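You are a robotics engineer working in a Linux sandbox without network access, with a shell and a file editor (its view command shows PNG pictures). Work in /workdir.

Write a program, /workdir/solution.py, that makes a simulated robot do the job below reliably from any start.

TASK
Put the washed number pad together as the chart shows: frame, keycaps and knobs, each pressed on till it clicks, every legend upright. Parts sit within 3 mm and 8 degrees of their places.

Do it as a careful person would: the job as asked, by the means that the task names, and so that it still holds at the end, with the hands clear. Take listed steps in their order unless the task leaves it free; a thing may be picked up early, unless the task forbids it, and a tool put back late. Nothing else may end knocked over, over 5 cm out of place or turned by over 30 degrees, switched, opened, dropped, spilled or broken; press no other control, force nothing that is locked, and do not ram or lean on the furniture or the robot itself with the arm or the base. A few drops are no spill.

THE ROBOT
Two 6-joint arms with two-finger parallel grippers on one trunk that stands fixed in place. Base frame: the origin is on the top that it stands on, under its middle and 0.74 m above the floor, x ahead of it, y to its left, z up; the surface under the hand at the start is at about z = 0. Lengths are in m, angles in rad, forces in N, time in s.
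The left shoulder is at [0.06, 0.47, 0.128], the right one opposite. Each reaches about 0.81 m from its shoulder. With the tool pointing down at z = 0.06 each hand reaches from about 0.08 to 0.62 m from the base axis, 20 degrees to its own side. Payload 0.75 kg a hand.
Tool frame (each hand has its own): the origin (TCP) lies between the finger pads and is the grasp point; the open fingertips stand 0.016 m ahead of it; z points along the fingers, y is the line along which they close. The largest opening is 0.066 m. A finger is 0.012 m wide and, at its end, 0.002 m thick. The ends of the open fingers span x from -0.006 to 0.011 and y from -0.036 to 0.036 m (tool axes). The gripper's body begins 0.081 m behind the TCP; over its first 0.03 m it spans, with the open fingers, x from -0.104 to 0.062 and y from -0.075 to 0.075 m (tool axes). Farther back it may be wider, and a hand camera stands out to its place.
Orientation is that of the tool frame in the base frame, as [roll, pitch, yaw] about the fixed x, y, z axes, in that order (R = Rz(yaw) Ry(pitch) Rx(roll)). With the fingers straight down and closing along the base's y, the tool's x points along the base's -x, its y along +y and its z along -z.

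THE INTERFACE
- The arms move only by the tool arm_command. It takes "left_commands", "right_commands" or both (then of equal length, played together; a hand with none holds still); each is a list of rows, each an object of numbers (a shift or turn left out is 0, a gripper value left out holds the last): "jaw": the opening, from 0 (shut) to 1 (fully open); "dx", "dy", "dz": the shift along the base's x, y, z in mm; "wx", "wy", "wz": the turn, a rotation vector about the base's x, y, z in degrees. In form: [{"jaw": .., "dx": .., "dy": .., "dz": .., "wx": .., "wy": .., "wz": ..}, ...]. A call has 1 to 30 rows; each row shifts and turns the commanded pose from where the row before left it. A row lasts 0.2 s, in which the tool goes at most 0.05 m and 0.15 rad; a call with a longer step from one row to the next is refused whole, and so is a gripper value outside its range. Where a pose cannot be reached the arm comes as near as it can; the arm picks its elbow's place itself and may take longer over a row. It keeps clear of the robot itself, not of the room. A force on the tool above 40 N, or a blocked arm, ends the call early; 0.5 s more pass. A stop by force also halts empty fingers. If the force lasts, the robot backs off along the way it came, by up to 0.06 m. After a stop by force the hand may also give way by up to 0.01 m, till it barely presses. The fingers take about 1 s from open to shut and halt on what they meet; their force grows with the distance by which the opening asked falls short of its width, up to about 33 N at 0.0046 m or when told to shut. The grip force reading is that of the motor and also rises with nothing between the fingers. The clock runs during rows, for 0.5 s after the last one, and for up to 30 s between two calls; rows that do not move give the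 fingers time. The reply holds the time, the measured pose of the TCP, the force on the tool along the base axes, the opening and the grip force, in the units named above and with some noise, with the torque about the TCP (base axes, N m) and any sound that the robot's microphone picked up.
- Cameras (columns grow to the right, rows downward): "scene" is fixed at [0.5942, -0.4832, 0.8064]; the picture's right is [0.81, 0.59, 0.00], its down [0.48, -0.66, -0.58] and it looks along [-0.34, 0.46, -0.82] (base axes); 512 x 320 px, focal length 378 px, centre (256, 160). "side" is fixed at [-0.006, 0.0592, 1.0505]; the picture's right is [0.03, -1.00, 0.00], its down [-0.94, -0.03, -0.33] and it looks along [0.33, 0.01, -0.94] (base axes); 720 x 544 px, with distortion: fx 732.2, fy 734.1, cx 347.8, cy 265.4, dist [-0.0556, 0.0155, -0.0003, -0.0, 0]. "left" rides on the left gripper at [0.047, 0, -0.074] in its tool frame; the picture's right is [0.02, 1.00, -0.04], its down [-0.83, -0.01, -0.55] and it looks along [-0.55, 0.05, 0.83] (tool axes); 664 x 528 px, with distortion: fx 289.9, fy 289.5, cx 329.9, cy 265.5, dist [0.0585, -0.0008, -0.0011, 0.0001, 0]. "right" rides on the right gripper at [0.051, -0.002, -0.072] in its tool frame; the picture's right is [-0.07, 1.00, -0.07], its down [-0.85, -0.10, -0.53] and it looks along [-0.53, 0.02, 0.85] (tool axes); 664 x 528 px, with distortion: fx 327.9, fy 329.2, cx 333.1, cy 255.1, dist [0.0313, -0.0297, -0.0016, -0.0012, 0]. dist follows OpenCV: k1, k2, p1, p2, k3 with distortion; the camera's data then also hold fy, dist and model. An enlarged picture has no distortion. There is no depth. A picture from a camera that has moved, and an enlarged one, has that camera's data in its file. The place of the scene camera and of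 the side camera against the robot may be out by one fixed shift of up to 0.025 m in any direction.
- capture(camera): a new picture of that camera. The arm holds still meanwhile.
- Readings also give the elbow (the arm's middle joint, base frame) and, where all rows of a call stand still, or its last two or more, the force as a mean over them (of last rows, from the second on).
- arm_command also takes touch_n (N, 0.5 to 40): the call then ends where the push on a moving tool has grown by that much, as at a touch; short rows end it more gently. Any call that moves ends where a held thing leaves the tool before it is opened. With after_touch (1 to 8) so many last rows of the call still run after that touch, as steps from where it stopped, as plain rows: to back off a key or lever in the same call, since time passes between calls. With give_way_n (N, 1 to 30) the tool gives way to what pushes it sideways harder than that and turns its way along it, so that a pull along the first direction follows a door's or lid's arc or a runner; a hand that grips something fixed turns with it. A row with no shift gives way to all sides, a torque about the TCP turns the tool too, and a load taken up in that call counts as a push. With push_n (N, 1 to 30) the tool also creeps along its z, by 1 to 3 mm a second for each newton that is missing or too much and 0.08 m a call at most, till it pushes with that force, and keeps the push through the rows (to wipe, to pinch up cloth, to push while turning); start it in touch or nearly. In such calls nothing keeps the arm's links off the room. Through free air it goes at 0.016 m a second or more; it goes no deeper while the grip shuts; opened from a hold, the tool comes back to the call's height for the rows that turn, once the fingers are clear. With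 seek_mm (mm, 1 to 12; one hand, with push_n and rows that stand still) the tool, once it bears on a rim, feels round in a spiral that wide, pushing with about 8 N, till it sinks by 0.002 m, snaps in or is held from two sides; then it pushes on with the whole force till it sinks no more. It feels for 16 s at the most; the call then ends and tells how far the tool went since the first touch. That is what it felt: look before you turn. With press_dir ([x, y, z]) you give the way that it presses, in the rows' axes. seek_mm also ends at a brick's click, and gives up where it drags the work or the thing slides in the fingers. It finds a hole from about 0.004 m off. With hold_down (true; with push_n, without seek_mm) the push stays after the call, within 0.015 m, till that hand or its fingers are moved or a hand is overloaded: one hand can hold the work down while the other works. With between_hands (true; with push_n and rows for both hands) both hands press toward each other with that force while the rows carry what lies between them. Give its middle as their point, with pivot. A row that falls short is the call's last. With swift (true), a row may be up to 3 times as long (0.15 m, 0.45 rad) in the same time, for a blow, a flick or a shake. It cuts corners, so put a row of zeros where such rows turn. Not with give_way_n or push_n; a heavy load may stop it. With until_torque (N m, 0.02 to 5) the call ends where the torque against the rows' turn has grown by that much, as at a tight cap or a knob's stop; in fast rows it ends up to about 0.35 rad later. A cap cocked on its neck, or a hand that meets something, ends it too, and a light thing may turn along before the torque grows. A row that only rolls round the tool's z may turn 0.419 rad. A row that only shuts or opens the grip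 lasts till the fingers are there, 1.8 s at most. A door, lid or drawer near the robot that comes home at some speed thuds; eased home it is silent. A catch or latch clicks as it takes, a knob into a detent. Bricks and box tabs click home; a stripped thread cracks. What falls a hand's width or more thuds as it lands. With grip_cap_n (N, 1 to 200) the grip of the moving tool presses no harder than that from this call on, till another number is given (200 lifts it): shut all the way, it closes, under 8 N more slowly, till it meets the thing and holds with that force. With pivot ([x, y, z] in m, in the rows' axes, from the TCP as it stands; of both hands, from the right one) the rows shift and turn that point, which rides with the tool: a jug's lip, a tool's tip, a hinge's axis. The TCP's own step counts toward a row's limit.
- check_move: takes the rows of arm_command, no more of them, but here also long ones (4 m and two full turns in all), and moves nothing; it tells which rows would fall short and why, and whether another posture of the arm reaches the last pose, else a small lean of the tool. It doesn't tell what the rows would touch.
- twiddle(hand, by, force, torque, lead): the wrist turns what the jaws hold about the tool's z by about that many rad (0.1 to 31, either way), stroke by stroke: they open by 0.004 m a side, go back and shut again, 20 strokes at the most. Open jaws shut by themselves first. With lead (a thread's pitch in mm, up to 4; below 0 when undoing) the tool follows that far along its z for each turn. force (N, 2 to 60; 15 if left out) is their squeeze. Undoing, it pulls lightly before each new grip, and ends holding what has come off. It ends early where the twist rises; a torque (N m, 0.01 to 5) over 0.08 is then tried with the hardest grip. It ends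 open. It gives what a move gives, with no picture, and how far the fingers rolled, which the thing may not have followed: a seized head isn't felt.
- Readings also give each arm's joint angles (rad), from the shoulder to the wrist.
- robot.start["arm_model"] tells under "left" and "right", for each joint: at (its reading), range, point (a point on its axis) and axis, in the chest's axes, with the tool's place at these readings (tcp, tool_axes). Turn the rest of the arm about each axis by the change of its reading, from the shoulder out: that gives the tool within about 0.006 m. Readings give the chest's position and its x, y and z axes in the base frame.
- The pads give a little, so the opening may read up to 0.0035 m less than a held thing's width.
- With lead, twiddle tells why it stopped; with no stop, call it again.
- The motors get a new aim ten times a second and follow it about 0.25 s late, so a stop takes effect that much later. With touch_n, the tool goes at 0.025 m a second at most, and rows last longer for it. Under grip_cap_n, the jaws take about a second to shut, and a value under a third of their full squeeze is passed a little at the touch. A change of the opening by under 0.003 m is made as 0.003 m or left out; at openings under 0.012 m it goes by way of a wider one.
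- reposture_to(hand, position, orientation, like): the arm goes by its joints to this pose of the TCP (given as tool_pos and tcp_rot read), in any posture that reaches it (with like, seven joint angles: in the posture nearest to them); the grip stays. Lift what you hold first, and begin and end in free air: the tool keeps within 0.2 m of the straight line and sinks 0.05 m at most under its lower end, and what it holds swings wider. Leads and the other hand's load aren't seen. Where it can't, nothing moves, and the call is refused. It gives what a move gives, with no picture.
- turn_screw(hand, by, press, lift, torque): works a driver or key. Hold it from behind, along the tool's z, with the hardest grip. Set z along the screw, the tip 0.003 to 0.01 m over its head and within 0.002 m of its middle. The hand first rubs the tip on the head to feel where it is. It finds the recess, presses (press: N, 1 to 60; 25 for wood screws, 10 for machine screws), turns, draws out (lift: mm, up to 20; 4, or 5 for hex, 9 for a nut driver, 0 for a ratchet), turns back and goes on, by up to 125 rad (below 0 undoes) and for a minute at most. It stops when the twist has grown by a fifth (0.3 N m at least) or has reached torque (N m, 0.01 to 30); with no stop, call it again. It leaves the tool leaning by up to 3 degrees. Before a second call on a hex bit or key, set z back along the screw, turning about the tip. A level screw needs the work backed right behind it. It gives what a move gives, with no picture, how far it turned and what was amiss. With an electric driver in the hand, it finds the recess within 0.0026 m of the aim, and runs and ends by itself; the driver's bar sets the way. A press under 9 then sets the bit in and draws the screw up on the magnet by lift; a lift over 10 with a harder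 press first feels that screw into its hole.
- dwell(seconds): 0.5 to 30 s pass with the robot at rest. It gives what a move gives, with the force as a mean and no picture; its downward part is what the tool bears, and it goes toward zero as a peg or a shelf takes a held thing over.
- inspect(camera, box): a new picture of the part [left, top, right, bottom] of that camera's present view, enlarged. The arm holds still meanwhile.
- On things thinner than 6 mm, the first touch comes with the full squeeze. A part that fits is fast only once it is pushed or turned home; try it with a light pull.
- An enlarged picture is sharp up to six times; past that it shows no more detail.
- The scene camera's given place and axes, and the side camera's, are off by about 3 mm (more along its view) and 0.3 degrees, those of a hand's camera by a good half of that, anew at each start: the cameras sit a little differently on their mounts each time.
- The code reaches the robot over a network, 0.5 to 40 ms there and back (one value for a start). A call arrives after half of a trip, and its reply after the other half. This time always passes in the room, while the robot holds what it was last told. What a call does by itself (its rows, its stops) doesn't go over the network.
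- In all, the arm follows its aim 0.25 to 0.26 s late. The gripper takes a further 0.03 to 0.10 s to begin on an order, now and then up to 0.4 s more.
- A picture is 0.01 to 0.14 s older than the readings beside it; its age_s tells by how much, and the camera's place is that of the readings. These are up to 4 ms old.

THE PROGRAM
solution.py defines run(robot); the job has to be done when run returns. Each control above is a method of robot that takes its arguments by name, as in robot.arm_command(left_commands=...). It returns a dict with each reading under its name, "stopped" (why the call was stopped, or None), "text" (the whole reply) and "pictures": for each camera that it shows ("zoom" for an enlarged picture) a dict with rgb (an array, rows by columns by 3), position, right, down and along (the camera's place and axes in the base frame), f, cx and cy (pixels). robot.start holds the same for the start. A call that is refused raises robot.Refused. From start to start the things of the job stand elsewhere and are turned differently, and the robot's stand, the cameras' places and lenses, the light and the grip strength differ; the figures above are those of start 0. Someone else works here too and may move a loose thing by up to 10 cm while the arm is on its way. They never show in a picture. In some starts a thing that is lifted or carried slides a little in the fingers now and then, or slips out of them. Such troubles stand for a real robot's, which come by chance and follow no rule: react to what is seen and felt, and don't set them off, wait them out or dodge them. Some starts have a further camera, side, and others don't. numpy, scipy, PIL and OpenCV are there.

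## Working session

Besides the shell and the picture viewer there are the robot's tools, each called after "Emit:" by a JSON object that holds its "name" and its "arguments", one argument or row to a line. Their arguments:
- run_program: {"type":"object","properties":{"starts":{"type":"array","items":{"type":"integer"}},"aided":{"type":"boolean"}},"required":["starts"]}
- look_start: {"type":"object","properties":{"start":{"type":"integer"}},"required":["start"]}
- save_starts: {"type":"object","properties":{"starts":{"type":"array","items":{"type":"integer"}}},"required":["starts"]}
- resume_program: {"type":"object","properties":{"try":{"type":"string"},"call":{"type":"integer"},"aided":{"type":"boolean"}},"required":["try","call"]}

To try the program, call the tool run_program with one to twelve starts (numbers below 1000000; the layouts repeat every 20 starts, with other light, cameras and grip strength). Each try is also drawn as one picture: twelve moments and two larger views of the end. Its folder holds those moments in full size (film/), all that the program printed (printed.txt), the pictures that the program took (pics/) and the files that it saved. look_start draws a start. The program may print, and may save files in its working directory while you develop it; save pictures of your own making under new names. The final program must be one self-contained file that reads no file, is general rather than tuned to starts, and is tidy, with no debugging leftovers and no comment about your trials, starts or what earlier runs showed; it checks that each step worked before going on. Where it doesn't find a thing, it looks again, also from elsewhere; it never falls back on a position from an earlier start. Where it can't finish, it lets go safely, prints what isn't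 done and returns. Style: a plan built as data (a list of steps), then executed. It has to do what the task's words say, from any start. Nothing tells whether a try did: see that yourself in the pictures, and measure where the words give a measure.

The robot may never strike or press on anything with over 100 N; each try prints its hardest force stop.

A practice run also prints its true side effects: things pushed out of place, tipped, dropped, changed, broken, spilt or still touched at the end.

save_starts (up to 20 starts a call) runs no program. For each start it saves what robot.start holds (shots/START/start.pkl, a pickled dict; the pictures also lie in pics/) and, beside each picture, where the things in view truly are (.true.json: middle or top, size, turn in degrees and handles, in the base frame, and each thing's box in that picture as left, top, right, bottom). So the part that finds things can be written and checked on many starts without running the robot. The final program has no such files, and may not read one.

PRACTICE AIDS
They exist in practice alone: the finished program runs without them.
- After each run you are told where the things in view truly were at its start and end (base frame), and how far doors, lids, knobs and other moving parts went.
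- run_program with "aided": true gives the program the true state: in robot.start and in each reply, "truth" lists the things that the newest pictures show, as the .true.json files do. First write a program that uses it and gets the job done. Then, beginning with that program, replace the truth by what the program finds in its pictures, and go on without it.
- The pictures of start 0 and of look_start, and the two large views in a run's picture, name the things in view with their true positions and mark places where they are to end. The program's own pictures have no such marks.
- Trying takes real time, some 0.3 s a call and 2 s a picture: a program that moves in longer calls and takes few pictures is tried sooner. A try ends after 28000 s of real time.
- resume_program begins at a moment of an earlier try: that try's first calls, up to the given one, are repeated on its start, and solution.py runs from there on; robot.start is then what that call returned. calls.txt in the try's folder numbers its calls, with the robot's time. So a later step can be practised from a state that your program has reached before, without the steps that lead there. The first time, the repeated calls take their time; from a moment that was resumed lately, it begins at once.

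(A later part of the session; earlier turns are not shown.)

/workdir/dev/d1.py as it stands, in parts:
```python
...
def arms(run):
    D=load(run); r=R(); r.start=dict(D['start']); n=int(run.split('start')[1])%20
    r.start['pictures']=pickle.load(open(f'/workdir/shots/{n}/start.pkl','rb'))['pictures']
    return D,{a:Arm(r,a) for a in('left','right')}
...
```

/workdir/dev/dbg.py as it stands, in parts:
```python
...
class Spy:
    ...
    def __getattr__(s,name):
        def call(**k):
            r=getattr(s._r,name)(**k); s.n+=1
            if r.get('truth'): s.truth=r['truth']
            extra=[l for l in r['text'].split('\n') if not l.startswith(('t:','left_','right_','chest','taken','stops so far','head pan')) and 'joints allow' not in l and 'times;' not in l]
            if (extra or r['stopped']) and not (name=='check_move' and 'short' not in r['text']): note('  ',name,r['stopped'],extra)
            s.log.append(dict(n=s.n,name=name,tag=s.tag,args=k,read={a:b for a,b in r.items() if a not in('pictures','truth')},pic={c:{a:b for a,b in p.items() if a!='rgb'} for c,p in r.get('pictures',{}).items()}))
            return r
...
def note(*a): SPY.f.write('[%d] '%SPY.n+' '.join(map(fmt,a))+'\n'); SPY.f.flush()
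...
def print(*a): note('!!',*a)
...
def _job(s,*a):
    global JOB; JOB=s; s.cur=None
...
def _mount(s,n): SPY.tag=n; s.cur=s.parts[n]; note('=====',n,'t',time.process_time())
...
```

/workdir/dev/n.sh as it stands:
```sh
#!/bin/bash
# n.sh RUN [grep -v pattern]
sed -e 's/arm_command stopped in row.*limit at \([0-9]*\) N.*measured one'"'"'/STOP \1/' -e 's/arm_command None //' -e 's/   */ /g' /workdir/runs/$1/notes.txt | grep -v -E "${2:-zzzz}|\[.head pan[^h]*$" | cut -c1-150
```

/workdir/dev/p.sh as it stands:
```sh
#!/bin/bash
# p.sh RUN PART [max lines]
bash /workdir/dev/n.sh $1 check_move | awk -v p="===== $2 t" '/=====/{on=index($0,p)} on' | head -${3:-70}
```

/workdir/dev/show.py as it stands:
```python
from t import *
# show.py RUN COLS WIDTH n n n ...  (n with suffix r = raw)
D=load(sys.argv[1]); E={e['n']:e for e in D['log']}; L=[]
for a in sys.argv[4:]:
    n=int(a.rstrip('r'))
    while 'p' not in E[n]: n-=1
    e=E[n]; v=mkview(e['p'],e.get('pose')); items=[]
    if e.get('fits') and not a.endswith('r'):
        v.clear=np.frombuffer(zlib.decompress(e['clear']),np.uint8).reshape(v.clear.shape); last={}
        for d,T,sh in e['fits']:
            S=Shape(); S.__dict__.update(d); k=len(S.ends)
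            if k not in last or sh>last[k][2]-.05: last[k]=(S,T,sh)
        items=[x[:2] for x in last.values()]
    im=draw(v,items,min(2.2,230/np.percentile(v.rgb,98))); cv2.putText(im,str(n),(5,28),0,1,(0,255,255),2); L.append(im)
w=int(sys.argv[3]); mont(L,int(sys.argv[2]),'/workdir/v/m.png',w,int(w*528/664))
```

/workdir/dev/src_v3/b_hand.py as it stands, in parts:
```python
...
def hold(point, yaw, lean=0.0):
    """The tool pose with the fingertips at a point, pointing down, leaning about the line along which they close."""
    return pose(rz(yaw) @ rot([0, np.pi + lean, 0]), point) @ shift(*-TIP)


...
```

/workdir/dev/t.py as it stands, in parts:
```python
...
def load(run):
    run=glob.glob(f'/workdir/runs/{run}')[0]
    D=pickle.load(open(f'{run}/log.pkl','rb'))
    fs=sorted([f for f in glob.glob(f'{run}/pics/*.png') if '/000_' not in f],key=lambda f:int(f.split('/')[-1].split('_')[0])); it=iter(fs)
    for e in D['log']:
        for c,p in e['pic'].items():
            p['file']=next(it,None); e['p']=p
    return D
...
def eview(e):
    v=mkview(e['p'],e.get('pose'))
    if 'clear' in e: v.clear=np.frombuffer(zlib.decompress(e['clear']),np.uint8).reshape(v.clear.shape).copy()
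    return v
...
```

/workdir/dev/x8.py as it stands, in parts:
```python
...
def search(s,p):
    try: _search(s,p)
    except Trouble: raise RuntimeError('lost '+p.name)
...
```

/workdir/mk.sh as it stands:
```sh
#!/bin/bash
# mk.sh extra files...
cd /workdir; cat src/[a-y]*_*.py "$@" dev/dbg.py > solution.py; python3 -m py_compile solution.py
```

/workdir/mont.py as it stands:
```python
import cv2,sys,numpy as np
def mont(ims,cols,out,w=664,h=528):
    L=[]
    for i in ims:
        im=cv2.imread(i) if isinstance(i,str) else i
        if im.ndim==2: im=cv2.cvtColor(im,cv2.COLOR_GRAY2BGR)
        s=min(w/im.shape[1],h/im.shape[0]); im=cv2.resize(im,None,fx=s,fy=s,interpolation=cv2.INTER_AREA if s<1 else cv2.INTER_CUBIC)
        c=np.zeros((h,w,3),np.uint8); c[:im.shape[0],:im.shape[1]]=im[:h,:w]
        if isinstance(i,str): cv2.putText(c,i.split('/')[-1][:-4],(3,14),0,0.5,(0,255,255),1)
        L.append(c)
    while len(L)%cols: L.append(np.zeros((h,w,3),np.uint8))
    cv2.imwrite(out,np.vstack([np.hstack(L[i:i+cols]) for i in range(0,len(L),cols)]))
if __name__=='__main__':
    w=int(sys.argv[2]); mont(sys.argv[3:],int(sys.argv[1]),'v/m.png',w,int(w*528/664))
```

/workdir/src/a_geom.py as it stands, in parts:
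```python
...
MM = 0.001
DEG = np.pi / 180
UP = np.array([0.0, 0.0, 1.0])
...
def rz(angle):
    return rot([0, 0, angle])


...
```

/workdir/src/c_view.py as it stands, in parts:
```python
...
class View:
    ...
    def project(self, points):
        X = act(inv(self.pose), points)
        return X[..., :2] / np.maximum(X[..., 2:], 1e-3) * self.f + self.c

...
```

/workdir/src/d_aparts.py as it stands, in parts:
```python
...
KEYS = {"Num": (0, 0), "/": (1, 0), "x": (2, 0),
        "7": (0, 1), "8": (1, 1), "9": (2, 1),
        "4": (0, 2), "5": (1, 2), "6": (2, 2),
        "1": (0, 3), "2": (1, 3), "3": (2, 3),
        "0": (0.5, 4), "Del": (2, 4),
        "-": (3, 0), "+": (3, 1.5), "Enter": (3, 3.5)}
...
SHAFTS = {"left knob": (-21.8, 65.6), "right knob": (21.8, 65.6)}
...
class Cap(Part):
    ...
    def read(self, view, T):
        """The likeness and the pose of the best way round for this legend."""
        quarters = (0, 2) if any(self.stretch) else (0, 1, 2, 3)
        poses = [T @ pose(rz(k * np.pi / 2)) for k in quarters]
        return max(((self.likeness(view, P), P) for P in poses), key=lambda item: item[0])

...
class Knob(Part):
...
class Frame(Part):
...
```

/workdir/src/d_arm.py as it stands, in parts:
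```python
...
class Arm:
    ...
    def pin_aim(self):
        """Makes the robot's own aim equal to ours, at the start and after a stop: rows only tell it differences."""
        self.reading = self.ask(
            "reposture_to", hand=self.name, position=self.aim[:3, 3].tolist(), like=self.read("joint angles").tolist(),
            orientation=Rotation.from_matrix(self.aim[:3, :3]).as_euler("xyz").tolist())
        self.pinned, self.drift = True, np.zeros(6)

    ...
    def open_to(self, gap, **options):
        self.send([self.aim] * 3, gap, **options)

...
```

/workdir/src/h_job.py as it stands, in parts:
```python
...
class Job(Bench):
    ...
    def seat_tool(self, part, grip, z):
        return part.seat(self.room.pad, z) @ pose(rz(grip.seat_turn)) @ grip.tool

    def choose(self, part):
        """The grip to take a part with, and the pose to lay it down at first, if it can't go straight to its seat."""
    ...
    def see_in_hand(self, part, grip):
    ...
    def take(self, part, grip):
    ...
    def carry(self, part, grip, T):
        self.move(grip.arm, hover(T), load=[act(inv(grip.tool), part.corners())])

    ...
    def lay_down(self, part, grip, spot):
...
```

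```bash
cd /workdir/dev && cat > s6.py <<'E'
import sys,re,numpy as np
vec=lambda l:np.array(re.findall(r'\[([-0-9. ]+)\]',l)[1].split(),float)
for run in sys.argv[1:]:
    print(run)
    for t in open(f'/workdir/runs/{run}/notes.txt').read().split('=====')[1:]:
        name=t.split(' t ')[0].strip(); L=t.split('\n'); out=''; last=None
        if len(L)<4 or name=='check': continue
        for l in L:
            if 'choose' in l: out+=' '+l.split()[2][0]+l.split('lean')[1].split()[0]+('' if l.endswith('None') else 'R')
            if 'gap 0.00' in l: last=None
            if '  held' in l:
                v=vec(l)
                if last is None: out+=' h%.1f'%v[2]
                elif abs(v-last).max()>.65: out+=' (%.1f %.1f %.1f)'%tuple(v-last)
                last=v
            if 'pressed' in l: out+=' P'
            if 'heard: snap' in l: out+=' snap'
            if 'heard' in l and 'snap' not in l: out+=' '+l.split('heard')[1][:20]
            if '!!' in l: out+=' !'+l.split('!!')[1][:25]
            if 'passed its limit' in l: out+=' STOP'
        pads=[vec(l) for l in L if ' pad True' in l]; d=np.sum(pads,0) if pads else np.zeros(6)
        print('%-5s'%name[:5],out,'PAD %.0f'%np.hypot(*d[:2]) if np.hypot(*d[:2])>4 else '')
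E
python3 s6.py 018_start2{0,1,3,5} 018_start32
```

```text
018_start20
frame  l0 h1.3 P snap P 
Num    r-18 h8.4 h9.4 snap P 
/      l0 h7.8 snap P 
x      r-18 h8.6 snap P 
7      r-10 h8.5 snap P 
8      l10 h8.3 P snap P 
9      l10 h6.4 h9.6 snap P 
4      l18 ! the left arm stopped: ou l35 ! the left arm stopped: ou l35 ! the left arm stopped: ou l35 ! the left arm stopped: ou 
5      r10 h7.8 h8.5 snap P 
6      r10 h7.7 h9.1 snap P 
1      r0 h8.1 snap P 
2      r10 h6.9 h8.5 snap P 
3      l-18 h8.5 P snap P PAD 4
0      r0 h7.7 snap P 
Del    l0R h7.0 h7.7 P r0 h5.7 h8.3 snap STOP P (0.0 -0.7 2.5) 
-      r0R h7.2 h8.8 P l-10 h7.6 h9.4 snap P (0.7 0.1 -0.9) 
+      r-26 h9.0 snap P 
Enter  l-26 h10.4 snap P 
4      l45R ! the left arm stopped: ou l35R ! the left arm stopped: ou l35R ! the left arm stopped: ou l45R ! the left arm stopped: ou 
left   r0R h7.9 P l0 h5.3 P snap P 
right  l0 h5.6 P snap P 
right  ! Not done: 4 
018_start21
frame  l0 h1.4 P snap P 
Num    l0 h6.6 h7.5 (0.4 0.0 0.7) snap P 
/      l0 h7.2 (0.2 -0.4 1.0) snap P (-0.2 0.6 -1.3) 
x      l0 h6.7 h9.4 h6.5 h7.6 (0.1 -0.4 0.7) snap P 
7      r0 h7.4 (-0.3 0.0 -0.7) snap P 
8      r0 h7.1 snap P 
9      l0 h7.4 snap P 
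4      l0 h6.4 h7.5 snap P 
5      r0 h7.9 snap P 
6      r0 h7.3 snap P 
1      r0 h7.0 snap P 
2      l10 h7.9 snap P 
3      r0 h8.3 (0.2 -0.2 1.1) snap P 
0      l-10 h6.2 h8.7 snap P (0.0 -0.1 0.7) 
Del    r0 h8.7 snap P 
-      l0 h7.8 (-0.4 0.0 0.7) snap P (-2.0 -0.2 3.4) 
+      r0 h8.8 (1.0 0.0 1.6) snap P 
Enter  l-18 h8.6 snap P (0.5 -2.6 -1.8) 
left   r-10 h3.8 P snap P 
right  l0 h3.1 P snap P 
right  ! The number pad is togeth 
018_start23
frame  r10 h7.1 h4.1 P snap P 
Num    r18 h7.6 h10.0 snap P 
/      l0R h6.2 h7.9 P r0 h5.7 h8.6 snap P 
x      r0 h7.6 (0.0 -1.0 1.7) snap P 
7      r0 h6.1 h8.4 snap P 
8      l0R h7.2 P r0 h7.0 snap P 
9      r0 h6.6 h7.9 snap P 
4      l0R ! 4 isn't where it was l0R h6.3 h8.4 P r0 h7.0 snap P 
5      r0 h6.9 snap P 
6      l0R h6.9 P r0 h6.6 h8.2 snap P (0.7 0.0 -0.8) 
1      r0 h6.8 snap P 
2      r0 h6.5 h9.0 h7.3 snap P 
3      l0R h7.0 P r0 h7.1 snap P (0.2 -0.9 -0.3) 
0      r0 h7.4 snap P (-0.2 -0.7 1.0) 
Del    r10 h7.0 h9.0 snap P 
-      l0R h6.4 h7.7 P r0 h5.8 h7.7 (-2.2 -0.1 3.3) STOP P (2.0 0.1 -3.1) snap P (-1.9 -0.1 3.3) 
+      r0 h10.6 h8.4 snap P 
Enter  r0 h6.9 (0.0 -0.3 0.7) snap P (0.7 0.0 -1.0) 
left   r0 h6.0 P snap P 
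right  r0 h5.6 P snap P 
right  ! The number pad is togeth 
018_start25
frame  l0R h0.8 P r0 h0.9 P snap P 
Num    r0 h6.3 h7.6 (-0.4 0.0 0.7) P P (-0.3 0.0 -1.3) P (1.1 0.1 -2.2) snap P 
/      r0 h5.9 h7.3 snap P 
x      l0R h4.8 h7.4 P r0 h7.2 snap P 
7      r0 h7.7 snap P 
8      r0 h6.6 h7.1 snap P 
9      r18R h8.4 P r0 h6.3 h7.2 snap P 
4      r0 h6.6 h8.3 snap P 
5      r0 h7.0 snap P 
6      r0 h5.4 h7.8 snap P 
1      r0 h6.1 h8.3 snap P 
2      r-10 h7.8 snap P 
3      r0 h7.4 snap P 
0      r0 h7.4 snap P 
Del    r0 h6.7 h8.5 snap P 
-      r0 h5.4 h8.2 snap P 
+      l0R h5.4 h7.7 P r0 h7.3 (-0.3 0.1 0.7) (0.4 -0.1 -0.9) snap P 
Enter  l0R h7.4 P r0 h6.4 h7.5 snap P 
left   r0 h6.2 (-1.7 3.6 -6.0) P snap P 
right  r0 h4.9 P snap P 
right  ! The number pad is togeth 
018_start32
frame  l0R h2.2 P r0 h0.2 P snap P 
Num    r0 h6.3 h8.6 snap P 
/      l0R h5.8 h8.0 P r0 h6.4 h7.8 snap P (0.3 -1.9 3.6) 
x      r0 h6.8 snap P 
7      r-10 h7.9 snap P 
8      r-10 h9.0 (0.0 -0.7 0.9) snap P 
9      l0R h7.2 P r0 h7.4 snap P 
4      r0 h6.8 h9.2 h9.0 snap P 
5      r0 h7.2 snap P 
6      r0 h5.3 h8.9 ! the right arm stopped: s r0 ! 6 isn't where it was r0 ! 6 isn't where it was ! Not done: 6, 1, 2, 3, 0, ! ): 
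```

View /workdir/runs/018_start27/film.png

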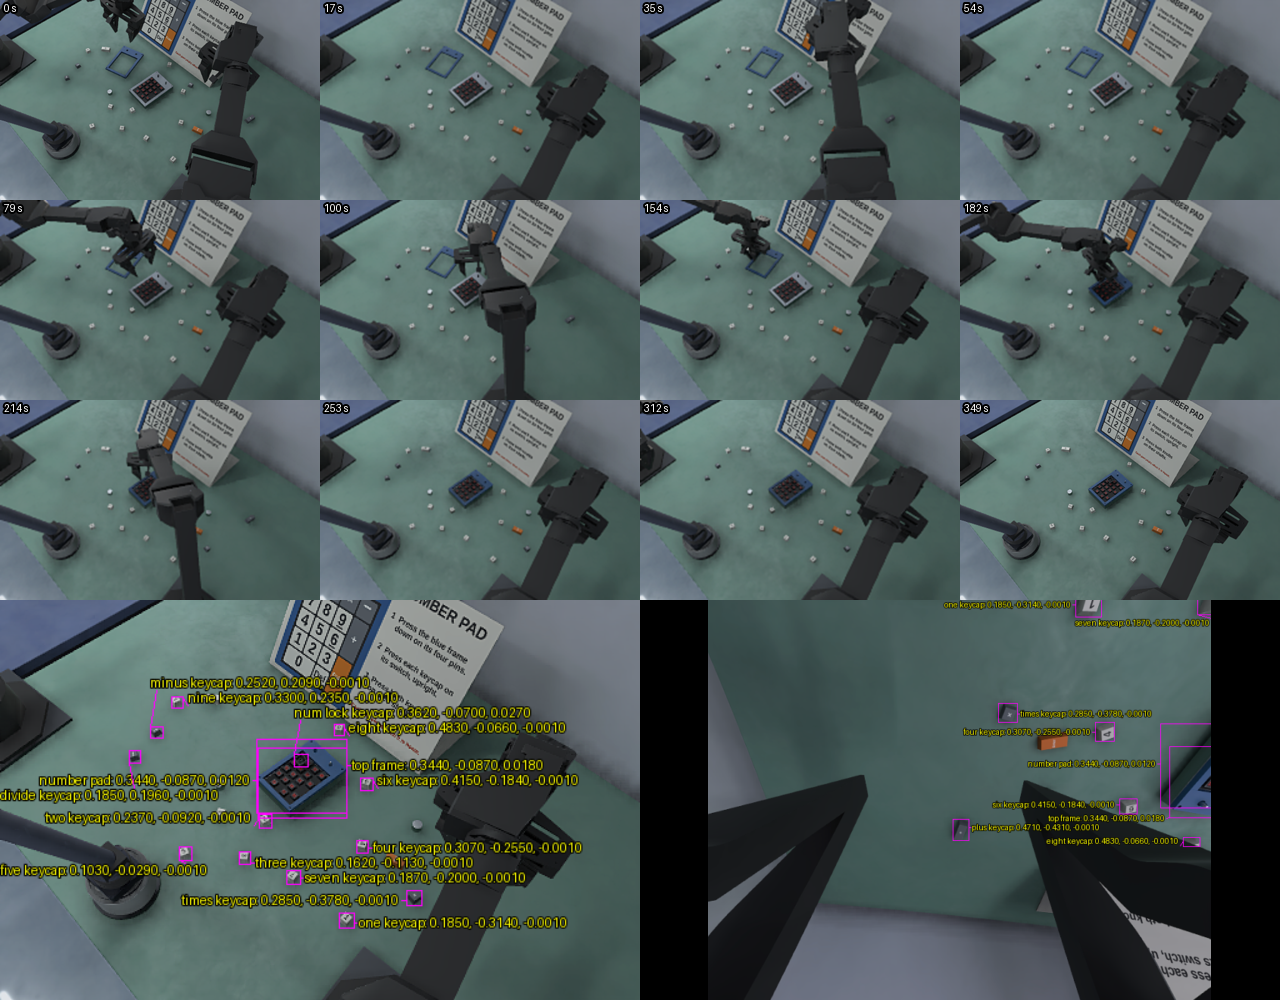

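```bash
cd /workdir/dev && python3 - <<'E'
from t import *
for run,a,b in (('018_start27',186,192),('018_start32',553,559)):
  D=load(run)
  for e in D['log']:
    if a<=e['n']<=b and 'right_tool_pos' in e['read']: r=e['read']; print(e['n'],r['t'],len(e['args'].get('right_commands',[])),np.round(np.array(r['right_tool_pos'])*1000,1),r['right_finger_gap'],r['right_gripper_force'],[l for l in r['text'].split('\n') if 'heard' in l])
D=load('018_start20')
for e in D['log']:
    if e['n'] in (407,428): print(e['read']['text'][:700]); print(e['args'])
E
bash p.sh 018_start20 4 14; python3 show.py 018_start32 3 500 630r 633r 703r
```

```text
186 228.6 3 [ 457.3 -191.6   15.2] 0.0138 33.1 []
188 230.7 5 [ 459.5 -192.6   26.8] 0.0138 33.0 []
189 232.2 5 [ 457.3 -193.2   45.4] 0.0138 33.1 []
191 234.8 8 [378.6 -69.2  67.7] 0.0 26.6 []
192 236.3 5 [380.5 -66.3  92.7] 0.0 25.6 []
553 683.0 3 [143.6  83.4  15.9] 0.0133 31.0 []
555 685.1 5 [145.2  82.7  29. ] 0.0133 31.6 []
556 686.7 5 [145.7  82.3  44.1] 0.0133 31.3 []
558 692.6 26 [ 161.7 -186.1   66.7] 0.0 23.3 []
559 694.2 5 [ 163.  -182.4   85.4] 0.0 23.4 []
t: 480.1
left_tool_pos: [0.1482, 0.367, 0.0499]
left_tcp_rot: [3.105, -0.337, 2.524]
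left_wrist_force: [-0.6, -2.2, 6.6]
left_moment: [0.19, 0.2, 0.02]
left_finger_gap: 0.0297
left_gripper_force: 0.0
left_joint angles: [0.819, -0.284, 0.0, 2.559, 0.031, 1.204, 0.178]
left_elbow: [0.0419, 0.4902, 0.4331]
left hand out of reach, approached as far as the arm can: row 2 (row 2: the arm would meet the robot's body; short by 0.004 m and 0.0 rad)
right_tool_pos: [0.2811, -0.4351, 0.2356]
right_tcp_rot: [-3.105, -0.005, 3.138]
right_wrist_force: [8.6, 1.8, 4.7]
right_moment: [0.12, -0.25, 0.03]
right_finger_gap: 0.066
right_gripper_force: 0.1
right_joint angles: [0.188, -0.438, 0.0, 1.976, -0.035, 1
{'left_commands': [{'dx': 0.1, 'dy': -0.0, 'dz': -3.8, 'wx': 0.6, 'wy': 0.5, 'wz': 0.0}, {'dx': -1.9, 'dy': 2.6, 'dz': -6.4, 'wx': 0.0, 'wy': 0.1, 'wz': 0.0}, {'dx': -2.5, 'dy': 1.4, 'dz': -5.5, 'wx': -0.1, 'wy': 0.3, 'wz': 0.3}, {'dx': -1.0, 'dy': 1.4, 'dz': -3.7, 'wx': -0.0, 'wy': -0.0, 'wz': 0.0}, {'dx': -0.5, 'dy': 0.5, 'dz': -1.3, 'wx': 0.0, 'wy': -0.0, 'wz': 0.1}]}
t: 489.4
left_tool_pos: [0.1514, 0.3667, 0.0433]
left_tcp_rot: [3.096, -0.619, 2.536]
left_wrist_force: [3.5, -1.7, 5.6]
left_moment: [0.18, 0.25, 0.02]
left_finger_gap: 0.0297
left_gripper_force: 0.1
left_joint angles: [0.771, -0.021, 0.0, 2.431, 0.052, 1.351, 0.124]
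left_elbow: [0.0981, 0.4332, 0.4291]
left hand out of reach, approached as far as the arm can: row 3 (row 3: the arm would meet the robot's body; short by 0.004 m and 0.0 rad)
right_tool_pos: [0.2811, -0.4351, 0.2356]
right_tcp_rot: [-3.105, -0.005, 3.138]
right_wrist_force: [9.7, 1.7, 4.6]
right_moment: [0.14, -0.24, 0.04]
right_finger_gap: 0.066
right_gripper_force: 0.1
right_joint angles: [0.188, -0.438, 0.0, 1.976, -0.035, 
{'left_commands': [{'dx': -4.5, 'dy': 3.3, 'dz': -2.5, 'wx': 0.4, 'wy': 0.4, 'wz': -0.3}, {'dx': -3.0, 'dy': 2.3, 'dz': -5.0, 'wx': 0.3, 'wy': 0.3, 'wz': -0.0}, {'dx': -2.5, 'dy': 2.0, 'dz': -4.2, 'wx': 0.4, 'wy': 0.1, 'wz': 0.3}, {'dx': -1.6, 'dy': 1.4, 'dz': -2.8, 'wx': 0.2, 'wy': 0.1, 'wz': -0.0}, {'dx': -0.6, 'dy': 0.4, 'dz': -1.0, 'wx': 0.0, 'wy': 0.1, 'wz': 0.0}]}
[397] ===== 4 t 67.17
[403] choose left at [138.9 367.8 -1.9] pt [0.0 0.0 9.4] lean 18 cost 2.07 2.60 None
[406] see True [2.8 -2.6 -1.4 0.1 0.3 0.3] share 1.00
[407] ["left hand out of reach, approached as far as the arm can: row 2 (row 2: the arm would meet the robot's body; short by 0.004 m and 0.0 rad)"]
[407] !! the left arm stopped: out of reach
[424] choose left at [138.2 371.6 -3.3] pt [0.0 0.0 10.5] lean 35 cost 1.40 4.30 None
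[427] see True [0.7 0.3 0.6 0.2 -0.3 0.2] share 1.00
[428] ["left hand out of reach, approached as far as the arm can: row 3 (row 3: the arm would meet the robot's body; short by 0.004 m and 0.0 rad)"]
[428] !! the left arm stopped: out of reach
[445] choose left at [137.5 371.8 -2.7] pt [0.0 0.0 10.5] lean 35 cost 1.40 4.30 None
[448] see True [-0.0 -0.0 -0.0 -0.0 -0.2 -0.1] share 1.00
[449] ["left hand out of reach, approached as far as the arm can: row 3 (row 3: the arm would meet the robot's body; short by 0.005 m and 0.0 rad)"]
[449] !! the left arm stopped: out of reach
[466] choose left at [137.5 371.8 -2.7] pt [0.0 0.0 10.5] lean 35 cost 1.40 4.30 None
```

View /workdir/v/m.png

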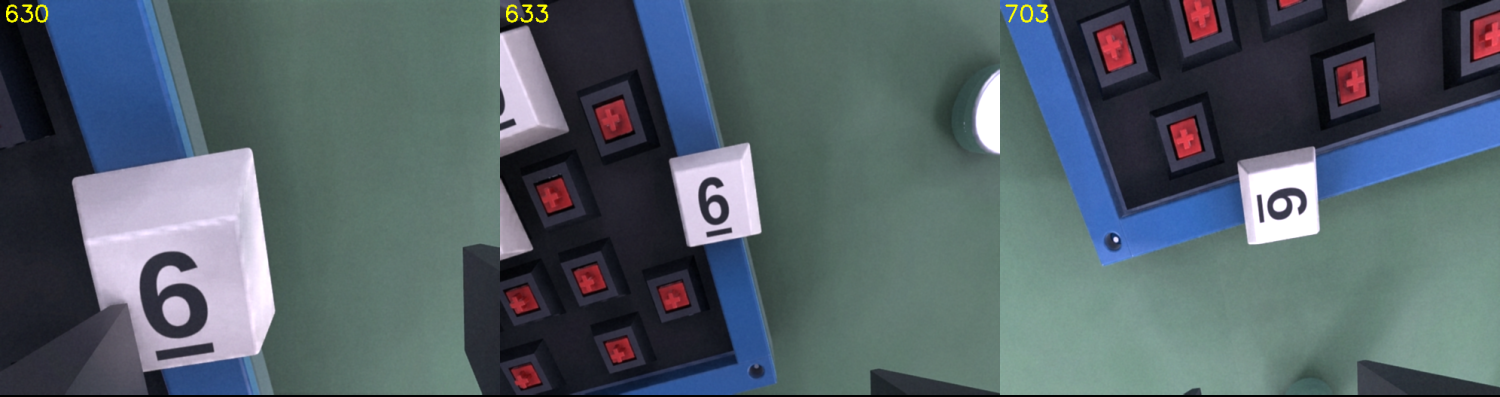

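```bash
cd /workdir/dev && python3 - <<'E'
from t import *
D=load('018_start20')
for e in D['log']:
    if 397<e['n']<428 and e['name']=='check_move': print(e['n'],len(e['args'].get('left_commands',[])),e['read']['text'][:260].replace('\n',' '))
p=np.array([.137,.371,0]); L=[]
for e in D['log'][:75]:
    if e.get('tag')=='tile' and e['arm']=='left':
        v=eview(e); px=v.project(p)
        if 0<px[0]<664 and 0<px[1]<528: L.append(e['n'])
print(L)
E
python3 -c "
import cv2
a=cv2.imread('/workdir/shots/0/pics/000_side.png'); print(a.shape); cv2.imwrite('/workdir/v/m.png',cv2.resize(a[330:544,0:280],None,fx=3,fy=3,interpolation=cv2.INTER_CUBIC))"
```

```text
398 21 left hand would fall short: row 20 (row 20: the arm would meet the robot's body; short by 0.029 m and 0.0 rad; no clear posture reaches the last pose from here; it does with the tool turned by [0.157, 0.209, 0.0] rad about the base axes)
399 21 left hand would fall short: row 20 (row 20: the arm would meet the robot's body; short by 0.031 m and 0.0 rad; no clear posture reaches the last pose from here; it does with the tool turned by [0.157, 0.209, 0.0] rad about the base axes)
400 21 left hand would fall short: row 20 (row 20: the arm would meet the robot's body; short by 0.029 m and 0.0 rad; no clear posture reaches the last pose from here; it does with the tool turned by [0.157, 0.209, 0.0] rad about the base axes)
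401 21 left hand would fall short: row 20 (row 20: the arm would meet the robot's body; short by 0.029 m and 0.0 rad; no clear posture reaches the last pose from here; it does with the tool turned by [0.157, 0.209, 0.0] rad about the base axes)
402 21 left hand would fall short: row 20 (row 20: the arm would meet the robot's body; short by 0.025 m and 0.0 rad; another posture of the arm reaches the last pose)
403 21 every row is in reach
404 19 every row is in reach
412 6 left hand would fall short: row 3, 5 (row 3: the arm would meet the robot's body; short by 0.008 m and 0.0 rad; no clear posture reaches the last pose from here; it does with the tool turned by [0.157, 0.209, 0.0] rad about the base axes)
413 6 left hand would fall short: row 2, 3, 5 (row 2: the arm would meet the robot's body; short by 0.017 m and 0.0 rad; no clear posture reaches the last pose from here; it does with the tool turned by [0.157, 0.209, 0.0] rad about the base axes)
414 8 left hand would fall short: row 7 (row 7: the arm would meet the robot's body; short by 0.03 m and 0.0 rad; no clear posture reaches the last pose from here; it does with the tool turned by [0.157, 0.209, 0.0] rad about the base axes)
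415 8 left hand would fall short: row 7 (row 7: the arm would meet the robot's body; short by 0.029 m and 0.0 rad; no clear posture reaches the last pose from here; it does with the tool turned by [0.157, 0.209, 0.0] rad about the base axes)
416 6 left hand would fall short: row 2, 3, 5, 6 (row 2: the arm would meet the robot's body; short by 0.009 m and 0.035 rad; no clear posture reaches the last pose from here; it does with the tool turned by [0.314, 0.419, 0.017] rad about the base axes)
417 6 left hand would fall short: row 2, 3, 5 (row 2: the arm would meet the robot's body; short by 0.021 m and 0.035 rad; no clear posture reaches the last pose from here; it does with the tool turned by [0.314, 0.419, 0.017] rad about the base axes)
418 8 left hand would fall short: row 7 (row 7: the arm would meet the robot's body; short by 0.03 m and 0.0 rad; no clear posture reaches the last pose from here; it does with the tool turned by [0.314, 0.419, 0.017] rad about the base axes)
419 8 left hand would fall short: row 5, 7 (row 5: the arm would meet the robot's body; short by 0.003 m and 0.0 rad; no clear posture reaches the last pose from here; it does with the tool turned by [0.314, 0.419, 0.017] rad about the base axes)
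420 6 left hand would fall short: row 5 (row 5: the arm would meet the robot's body; short by 0.03 m and 0.0 rad; another posture of the arm reaches the last pose)
421 6 left hand would fall short: row 3, 5 (row 3: the arm would meet the robot's body; short by 0.006 m and 0.0 rad; another posture of the arm reaches the last pose)
422 8 left hand would fall short: row 7 (row 7: the arm would meet the robot's body; short by 0.027 m and 0.0 rad; another posture of the arm reaches the last pose)
423 8 left hand would fall short: row 7 (row 7: the arm would meet the robot's body; short by 0.027 m and 0.0 rad; another posture of the arm reaches the last pose)
424 7 every row is in reach
425 5 every row is in reach
[35]
(544, 720, 3)
```

View /workdir/v/m.png

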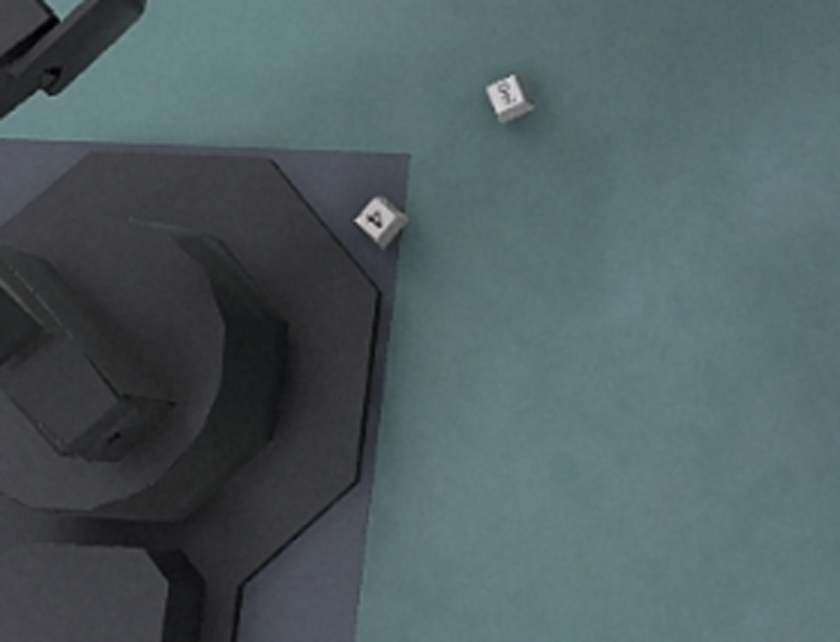

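```bash
cd /workdir/dev && cat > x9.py <<'E'
import re
def run(robot):
    J=Job(robot); a=J.arms[0]; a.pin_aim()
    for gap in (66,30,20):
      a.open_to(gap*MM)
      for heading in (-52,):
        for z in (4,22,40):
          for yaw,lean in ((0,0),(0,18),(0,35),(0,45),(17,18),(17,35),(45,18),(90,0),(180,0),(180,-18),(180,-35),(163,-18)):
            rs=np.arange(190,100,-4)
            Ts=[hold(a.shoulder*[1,1,0]+rz(heading*DEG)@[r*MM,0,z*MM],(heading+yaw)*DEG,lean*DEG) for r in [240,*rs]]
            rows,_=a.rows(Ts,False); t=robot.check_move(left_commands=rows)['text']
            m=re.search(r'short: row ([0-9, ]+)',t); bad=[int(v) for v in m.group(1).replace(',',' ').split()] if m else []
            note('R',gap,z,yaw,lean,[int(rs[b-2]) for b in bad][:8],t[t.find('(row'):][:60])
E
cd .. && bash mk.sh dev/x9.py; python3 - <<'E'
import sys; sys.path.insert(0,'/workdir/dev')
from t import *
D=load('018_start20')
for e in D['log']:
    if 404<=e['n']<=409 and 'left_tool_pos' in e['read']: r=e['read']; print(e['n'],r['t'],r['left_tool_pos'],r['left_joint angles'])
print(D['start']['arm_model']['left']['range'])
E
```

```text
405 478.6 [0.1489, 0.3657, 0.0531] [0.82, -0.293, 0.0, 2.552, 0.033, 1.215, 0.182]
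407 480.1 [0.1482, 0.367, 0.0499] [0.819, -0.284, 0.0, 2.559, 0.031, 1.204, 0.178]
408 481.6 [0.1477, 0.3681, 0.0632] [0.82, -0.326, 0.0, 2.539, 0.03, 1.267, 0.178]
409 483.1 [0.1502, 0.365, 0.0794] [0.82, -0.354, 0.0, 2.496, 0.03, 1.337, 0.19]
[[-3.05433, 3.05433], [-1.81514, 1.22173], [0.0, 0.0], [0.03491, 3.10669], [-3.05433, 3.05433], [-1.8326, 2.19911], [-3.05433, 3.05433]]
```

Emit:
{"name": "run_program", "arguments": {
  "starts": [20]
}}

```text
start 20: the program ran to its end; ended at 7 s after 112 calls; force stops 0; side effects: none; picture: runs/019_start20/film.png
truly, at the start (base frame, m): number pad middle [0.43, 0.009, 0.019], turned -7.0 degrees; top frame middle [0.482, 0.345, 0.004], turned -153.0 degrees; num lock keycap middle [0.47, -0.195, 0.006], turned -10.0 degrees; divide keycap middle [0.313, 0.26, 0.006], turned 16.0 degrees; times keycap middle [0.332, -0.15, 0.006], turned -154.0 degrees; minus keycap middle [0.211, -0.18, 0.006], turned 72.0 degrees; seven keycap middle [0.422, -0.269, 0.006], turned -101.0 degrees; eight keycap middle [0.274, -0.046, 0.006], turned 155.0 degrees; nine keycap middle [0.323, 0.206, 0.006], turned 76.0 degrees; plus keycap middle [0.432, -0.133, 0.006], turned -164.0 degrees; four keycap middle [0.135, 0.372, 0.006], turned -36.0 degrees; five keycap middle [0.426, -0.311, 0.006], turned 9.0 degrees; six keycap middle [0.099, -0.069, 0.006], turned 157.0 degrees; one keycap middle [0.16, -0.241, 0.006], turned -111.0 degrees; two keycap middle [0.273, 0.105, 0.006], turned -130.0 degrees; three keycap middle [0.316, 0.139, 0.006], turned 134.0 degrees
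truly, at the end (base frame, m): number pad middle [0.43, 0.009, 0.019], turned -7.0 degrees; top frame middle [0.482, 0.345, 0.004], turned -153.0 degrees; num lock keycap middle [0.47, -0.195, 0.006], turned -10.0 degrees; divide keycap middle [0.313, 0.26, 0.006], turned 16.0 degrees; times keycap middle [0.332, -0.15, 0.006], turned -154.0 degrees; minus keycap middle [0.211, -0.18, 0.006], turned 72.0 degrees; seven keycap middle [0.422, -0.269, 0.006], turned -101.0 degrees; eight keycap middle [0.274, -0.046, 0.006], turned 155.0 degrees; nine keycap middle [0.323, 0.206, 0.006], turned 76.0 degrees; plus keycap middle [0.432, -0.133, 0.006], turned -164.0 degrees; four keycap middle [0.135, 0.372, 0.006], turned -36.0 degrees; five keycap middle [0.426, -0.311, 0.006], turned 9.0 degrees; six keycap middle [0.099, -0.069, 0.006], turned 157.0 degrees; one keycap middle [0.16, -0.241, 0.006], turned -111.0 degrees; two keycap middle [0.273, 0.105, 0.006], turned -130.0 degrees; three keycap middle [0.316, 0.139, 0.006], turned 134.0 degrees
```

```bash
cd /workdir && grep ' R ' runs/019_start20/notes.txt | cut -d' ' -f3- | sed 's/(row [0-9]*: the arm would meet the robot.s body.*/B/' | awk '{print}' | cut -c1-70 | pr -3 -t -w 200
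```

```text
66 4 0 0 [130, 126, 122, 118, 114, 110, 106, 102] B		   30 4 0 0 [134, 130, 126, 122, 118, 114, 110, 106] B		      20 4 0 0 [134, 130, 126, 122, 118, 114, 110, 106] B
66 4 0 18 [110, 106, 102] B					   30 4 0 18 [114, 110, 106, 102] B				      20 4 0 18 [114, 110, 106, 102] B
66 4 0 35 [102] B						   30 4 0 35 [102] B						      20 4 0 35 [106, 102] B
66 4 0 45 [] h							   30 4 0 45 [] h						      20 4 0 45 [] h
66 4 17 18 [122, 118, 114, 110, 106, 102] B			   30 4 17 18 [122, 118, 114, 110, 106, 102] B			      20 4 17 18 [122, 118, 114, 110, 106, 102] B
66 4 17 35 [110, 106, 102] B					   30 4 17 35 [110, 106, 102] B					      20 4 17 35 [110, 106, 102] B
66 4 45 18 [150, 146, 142, 138, 134, 130, 126, 122] B		   30 4 45 18 [142, 138, 134, 130, 126, 122, 118, 114] B	      20 4 45 18 [138, 134, 130, 126, 122, 118, 114, 110] B
66 4 90 0 [170, 166, 162, 158, 154, 150, 146, 142] B		   30 4 90 0 [154, 150, 146, 142, 138, 134, 130, 126] B		      20 4 90 0 [150, 146, 142, 138, 134, 130, 126, 122] B
66 4 180 0 [102, 190, 186, 182, 178, 174, 170, 166] (row 1: joint  30 4 180 0 [102, 190, 186, 182, 178, 174, 170, 166] (row 1: joint  20 4 180 0 [102, 190, 186, 182, 178, 174, 170, 166] (row 1: joint
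66 4 180 -18 [102, 190, 186, 182, 178, 174, 170, 166] (row 1: join 30 4 180 -18 [102, 190, 186, 182, 178, 174, 170, 166] (row 1: join 20 4 180 -18 [102, 190, 186, 182, 178, 174, 170, 166] (row 1: join
66 4 180 -35 [102, 190, 186, 182, 178, 174, 170, 166] (row 1: join 30 4 180 -35 [102, 190, 186, 182, 178, 174, 170, 166] (row 1: join 20 4 180 -35 [102, 190, 186, 182, 178, 174, 170, 166] (row 1: join
66 4 163 -18 [110, 106, 102] B					   30 4 163 -18 [114, 110, 106, 102] B				      20 4 163 -18 [114, 110, 106, 102] B
66 22 0 0 [130, 126, 122, 118, 114, 110, 106, 102] B		   30 22 0 0 [134, 130, 126, 122, 118, 114, 110, 106] B		      20 22 0 0 [134, 130, 126, 122, 118, 114, 110, 106] B
66 22 0 18 [114, 110, 106, 102] B				   30 22 0 18 [114, 110, 106, 102] B				      20 22 0 18 [114, 110, 106, 102] B
66 22 0 35 [110, 106, 102] B					   30 22 0 35 [110, 106, 102] B					      20 22 0 35 [110, 106, 102] B
66 22 0 45 [106, 102] B						   30 22 0 45 [110, 106, 102] B					      20 22 0 45 [110, 106, 102] B
66 22 17 18 [122, 118, 114, 110, 106, 102] B			   30 22 17 18 [122, 118, 114, 110, 106, 102] B			      20 22 17 18 [122, 118, 114, 110, 106, 102] B
66 22 17 35 [118, 114, 110, 106, 102] B				   30 22 17 35 [118, 114, 110, 106, 102] B			      20 22 17 35 [118, 114, 110, 106, 102] B
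66 22 45 18 [150, 146, 142, 138, 134, 130, 126, 122] B		   30 22 45 18 [138, 134, 130, 126, 122, 118, 114, 110] B	      20 22 45 18 [138, 134, 130, 126, 122, 118, 114, 110] B
66 22 90 0 [170, 166, 162, 158, 154, 150, 146, 142] B		   30 22 90 0 [150, 146, 142, 138, 134, 130, 126, 122] B	      20 22 90 0 [146, 142, 138, 134, 130, 126, 122, 118] B
66 22 180 0 [102, 190, 186, 182, 178, 174, 170, 166] (row 1: joint 30 22 180 0 [102, 190, 186, 182, 178, 174, 170, 166] (row 1: joint 20 22 180 0 [102, 190, 186, 182, 178, 174, 170, 166] (row 1: joint
66 22 180 -18 [102, 190, 186, 182, 178, 174, 170, 166] (row 1: joi 30 22 180 -18 [102, 190, 186, 182, 178, 174, 170, 166] (row 1: joi 20 22 180 -18 [102, 190, 186, 182, 178, 174, 170, 166] (row 1: joi
66 22 180 -35 [102, 190, 186, 182, 178, 174, 170, 166] (row 1: joi 30 22 180 -35 [102, 190, 186, 182, 178, 174, 170, 166] (row 1: joi 20 22 180 -35 [102, 190, 186, 182, 178, 174, 170, 166] (row 1: joi
66 22 163 -18 [110, 106, 102] B					   30 22 163 -18 [114, 110, 106, 102] B				      20 22 163 -18 [114, 110, 106, 102] B
66 40 0 0 [122, 118, 114, 110, 106, 102] B			   30 40 0 0 [126, 122, 118, 114, 110, 106, 102] B		      20 40 0 0 [126, 122, 118, 114, 110, 106, 102] B
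66 40 0 18 [114, 110, 106, 102] B				   30 40 0 18 [118, 114, 110, 106, 102] B			      20 40 0 18 [118, 114, 110, 106, 102] B
66 40 0 35 [114, 110, 106, 102] B				   30 40 0 35 [118, 114, 110, 106, 102] B			      20 40 0 35 [118, 114, 110, 106, 102] B
66 40 0 45 [114, 110, 106, 102] B				   30 40 0 45 [114, 110, 106, 102] B				      20 40 0 45 [114, 110, 106, 102] B
66 40 17 18 [126, 122, 118, 114, 110, 106, 102] B		   30 40 17 18 [122, 118, 114, 110, 106, 102] B			      20 40 17 18 [122, 118, 114, 110, 106, 102] B
66 40 17 35 [126, 122, 118, 114, 110, 106, 102] B		   30 40 17 35 [122, 118, 114, 110, 106, 102] B			      20 40 17 35 [118, 114, 110, 106, 102] B
66 40 45 18 [146, 142, 138, 134, 130, 126, 122, 118] B		   30 40 45 18 [134, 130, 126, 122, 118, 114, 110, 106] B	      20 40 45 18 [130, 126, 122, 118, 114, 110, 106, 102] B
66 40 90 0 [166, 162, 158, 154, 150, 146, 142, 138] B		   30 40 90 0 [146, 142, 138, 134, 130, 126, 122, 118] B	      20 40 90 0 [142, 138, 134, 130, 126, 122, 118, 114] B
66 40 180 0 [102, 190, 186, 182, 178, 174, 170, 166] (row 1: joint 30 40 180 0 [102, 190, 186, 182, 178, 174, 170, 166] (row 1: joint 20 40 180 0 [102, 190, 186, 182, 178, 174, 170, 166] (row 1: joint
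66 40 180 -18 [102, 190, 186, 182, 178, 174, 170, 166] (row 1: joi 30 40 180 -18 [102, 190, 186, 182, 178, 174, 170, 166] (row 1: joi 20 40 180 -18 [102, 190, 186, 182, 178, 174, 170, 166] (row 1: joi
66 40 180 -35 [102, 190, 186, 182, 178, 174, 170, 166] (row 1: joi 30 40 180 -35 [102, 190, 186, 182, 178, 174, 170, 166] (row 1: joi 20 40 180 -35 [102, 190, 186, 182, 178, 174, 170, 166] (row 1: joi
66 40 163 -18 [110, 106, 102] B					   30 40 163 -18 [114, 110, 106, 102] B				      20 40 163 -18 [114, 110, 106, 102] B
```

```bash
cd /workdir/dev && cat > snap.py <<'E'
# snap.py RUN N : replays the run's own program offline up to call N and writes state_RUN_N.py (a dev prelude for resume_program)
import sys,os,pickle,base64,glob,numpy as np,cv2,tempfile
sys.path.insert(0,'/workdir/dev')
from t import load
run,N=sys.argv[1],int(sys.argv[2]); D=load(run); import json
class Stop(BaseException): pass
def state(J):
    return dict(arms=[{k:v for k,v in vars(a).items() if k in('lens','offsets','table_tint','aim','pinned','drift','snaps')} for a in J.arms],room=dict(vars(J.room)),unit=J.unit,
      parts={n:(p.pose,p.seated,p.fast) for n,p in J.parts.items()},parked=[a.name for a in J.parked],start=D['start'],optics={a.name:{k:(v if k!='rgb' else v.shape) for k,v in a.optics.items()} for a in J.arms})
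class R:
    class Refused(Exception): pass
    def __init__(s):
        s.start=dict(D['start'],pictures={}); s.n=0
        for c in('left','right'):
            p=json.load(open(f'/workdir/runs/{run}/pics/000_{c}.json')); s.start['pictures'][c]=dict(D.get('optics',{}).get(c,p),rgb=cv2.imread(f'/workdir/runs/{run}/pics/000_{c}.png'))
    def __getattr__(s,name):
        def call(**k):
            if s.n>=N:
                open(f'/workdir/dev/state_{run}_{N}.py','w').write('STATE=%r\n'%base64.b85encode(pickle.dumps(state(G['JOB']))).decode()); print('saved'); os._exit(0)
            e=D['log'][s.n]; s.n+=1
            assert e['name']==name,(s.n,name,e['name'])
            if e['args']!=k: print('differs',s.n,name)
            r=dict(e['read'])
            if e['pic']: r['pictures']={'zoom':dict(e['p'],rgb=cv2.imread(e['p']['file'])[:,:,::-1].copy())}
            return r
        return call
os.chdir(tempfile.mkdtemp()); G={}; exec(compile(open(f'/workdir/runs/{run}/solution.py').read(),'sol','exec'),G); G['run'](R()); print(open('notes.txt').read()[-1500:])
E
ls ../runs/018_start27/pics | head -8; cat ../runs/018_start27/pics/000_left.json; python3 -c "
import pickle; p=pickle.load(open('/workdir/shots/7/start.pkl','rb'))['pictures']['left']; print({k:v for k,v in p.items() if k!='rgb'})"; sed -n '178,181p' ../runs/018_start27/calls.txt | cut -c1-150
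```

```text
000_left.json
000_left.png
000_right.json
000_right.png
000_scene.json
000_scene.png
000_side.json
000_side.png
{"position": [0.3008, 0.0158, 0.2798], "right": [0.0255, 0.9996, -0.0066], "down": [0.7975, -0.0163, 0.6031], "along": [0.6028, -0.0207, -0.7976], "f": 305.1, "cx": 321.4, "cy": 268.9, "fy": 305.4, "dist": [0.0788, -0.032, -0.0011, 0.0006, 0], "model": "radial", "age_s": 0.034}{'position': array([0.2396, 0.0046, 0.2824]), 'right': array([0.0099, 0.9957, 0.0919]), 'down': array([ 0.8087, -0.062 ,  0.585 ]), 'along': array([ 0.5882,  0.0686, -0.8058]), 'f': 323.6, 'cx': 328.1, 'cy': 257.6, 'fy': 323.2, 'dist': array([ 0.0249, -0.0209,  0.0005, -0.0004,  0.    ]), 'model': 'radial', 'age_s': 0.034}
178 215.9 s inspect
179 216.1 s inspect
180 216.6 s check_move
181 222.0 s arm_command
```

```bash
cd /workdir/dev && (python3 snap.py 018_start27 179 | tail -3 & python3 snap.py 018_start32 539 | tail -3; wait); cat > resume.py <<'E'
def restore(robot):
    import pickle
    S=pickle.loads(base64.b85decode(STATE)); now=robot.start
    robot.start=dict(S['start'],pictures={c:dict(o,rgb=np.zeros(o['rgb'],np.uint8)) for c,o in S['optics'].items()})
    J=Job(robot); _job(J); J.unit=S['unit']; vars(J.room).update(S['room'])
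    for a,d in zip(J.arms,S['arms']): vars(a).update(d)
    r=robot.dwell(seconds=.5)
    for a in J.arms: a.reading=r
    J.parts={p.name:p for p in [Frame(J.unit), *(Cap(key, J.unit) for key in KEYS), *(Knob(name, J.unit) for name in SHAFTS)]}
    for n,(T,s,f) in S['parts'].items(): p=J.parts[n]; p.pose,p.seated,p.fast=T,s,f
    J.parked={a for a in J.arms if a.name in S['parked']}
    return J
E
cat > x10.py <<'E'
def run(robot):
    J=restore(robot)
    def grips(self):
        for k in range(4): yield 3.0*self.unit*UP,k*np.pi/2,(17+2*self.stretch[1-k%2])*self.unit,0.0
    Cap.grips=grips; Cap.grip_leeway=3*MM
    for n in ('Num','/','x','7'):
        _mount(J,n); p=J.parts[n]; g,_=J.choose(p); T=p.pose
        J.take(p,g); J.carry(p,g,J.seat_tool(p,g,2*MM)); J.see_in_hand(p,g); J.lay_down(p,g,T)
E
cd .. && bash mk.sh dev/state_018_start27_179.py dev/resume.py dev/x10.py
```

```text
(no output)
```

Emit:
{"name": "resume_program", "arguments": {
  "try": "018_start27",
  "call": 179
}}

```text
start 27: the program ran to its end; ended at 371 s after 101 calls; force stops 0; side effects: none; picture: runs/020_start27/film.png
truly, at the start (base frame, m): number pad middle [0.345, -0.089, 0.012], turned -100.0 degrees; top frame middle [0.384, 0.082, -0.003], turned -80.0 degrees; num lock keycap middle [0.456, -0.188, -0.001], turned 97.0 degrees; divide keycap middle [0.185, 0.196, -0.001], turned -27.0 degrees; times keycap middle [0.285, -0.378, -0.001], turned 165.0 degrees; minus keycap middle [0.252, 0.209, -0.001], turned -13.0 degrees; seven keycap middle [0.187, -0.2, -0.001], turned -86.0 degrees; eight keycap middle [0.483, -0.066, -0.001], turned -66.0 degrees; nine keycap middle [0.33, 0.235, -0.001], turned -107.0 degrees; plus keycap middle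 [0.471, -0.431, -0.001], turned -106.0 degrees; four keycap middle [0.307, -0.255, -0.001], turned 22.0 degrees; five keycap middle [0.103, -0.029, -0.001], turned 154.0 degrees; six keycap middle [0.415, -0.184, -0.001], turned 107.0 degrees; one keycap middle [0.185, -0.314, -0.001], turned 87.0 degrees; two keycap middle [0.237, -0.092, -0.001], turned -18.0 degrees; three keycap middle [0.162, -0.113, -0.001], turned 35.0 degrees
truly, at the end (base frame, m): number pad middle [0.344, -0.087, 0.012], turned -99.0 degrees; top frame middle [0.344, -0.087, 0.018], turned -99.0 degrees; num lock keycap middle [0.451, -0.188, -0.001], turned 98.0 degrees; divide keycap middle [0.185, 0.198, -0.001], turned -27.0 degrees; times keycap middle [0.287, -0.378, -0.001], turned 166.0 degrees; minus keycap middle [0.252, 0.209, -0.001], turned -13.0 degrees; seven keycap middle [0.182, -0.198, -0.001], turned -86.0 degrees; eight keycap middle [0.483, -0.066, -0.001], turned -66.0 degrees; nine keycap middle [0.33, 0.235, -0.001], turned -107.0 degrees; plus keycap middle [0.471, -0.431, -0.001], turned -106.0 degrees; four keycap middle [0.307, -0.255, -0.001], turned 22.0 degrees; five keycap middle [0.103, -0.029, -0.001], turned 154.0 degrees; six keycap middle [0.415, -0.184, -0.001], turned 107.0 degrees; one keycap middle [0.185, -0.314, -0.001], turned 87.0 degrees; two keycap middle [0.237, -0.092, -0.001], turned -18.0 degrees; three keycap middle [0.162, -0.113, -0.001], turned 35.0 degrees
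```

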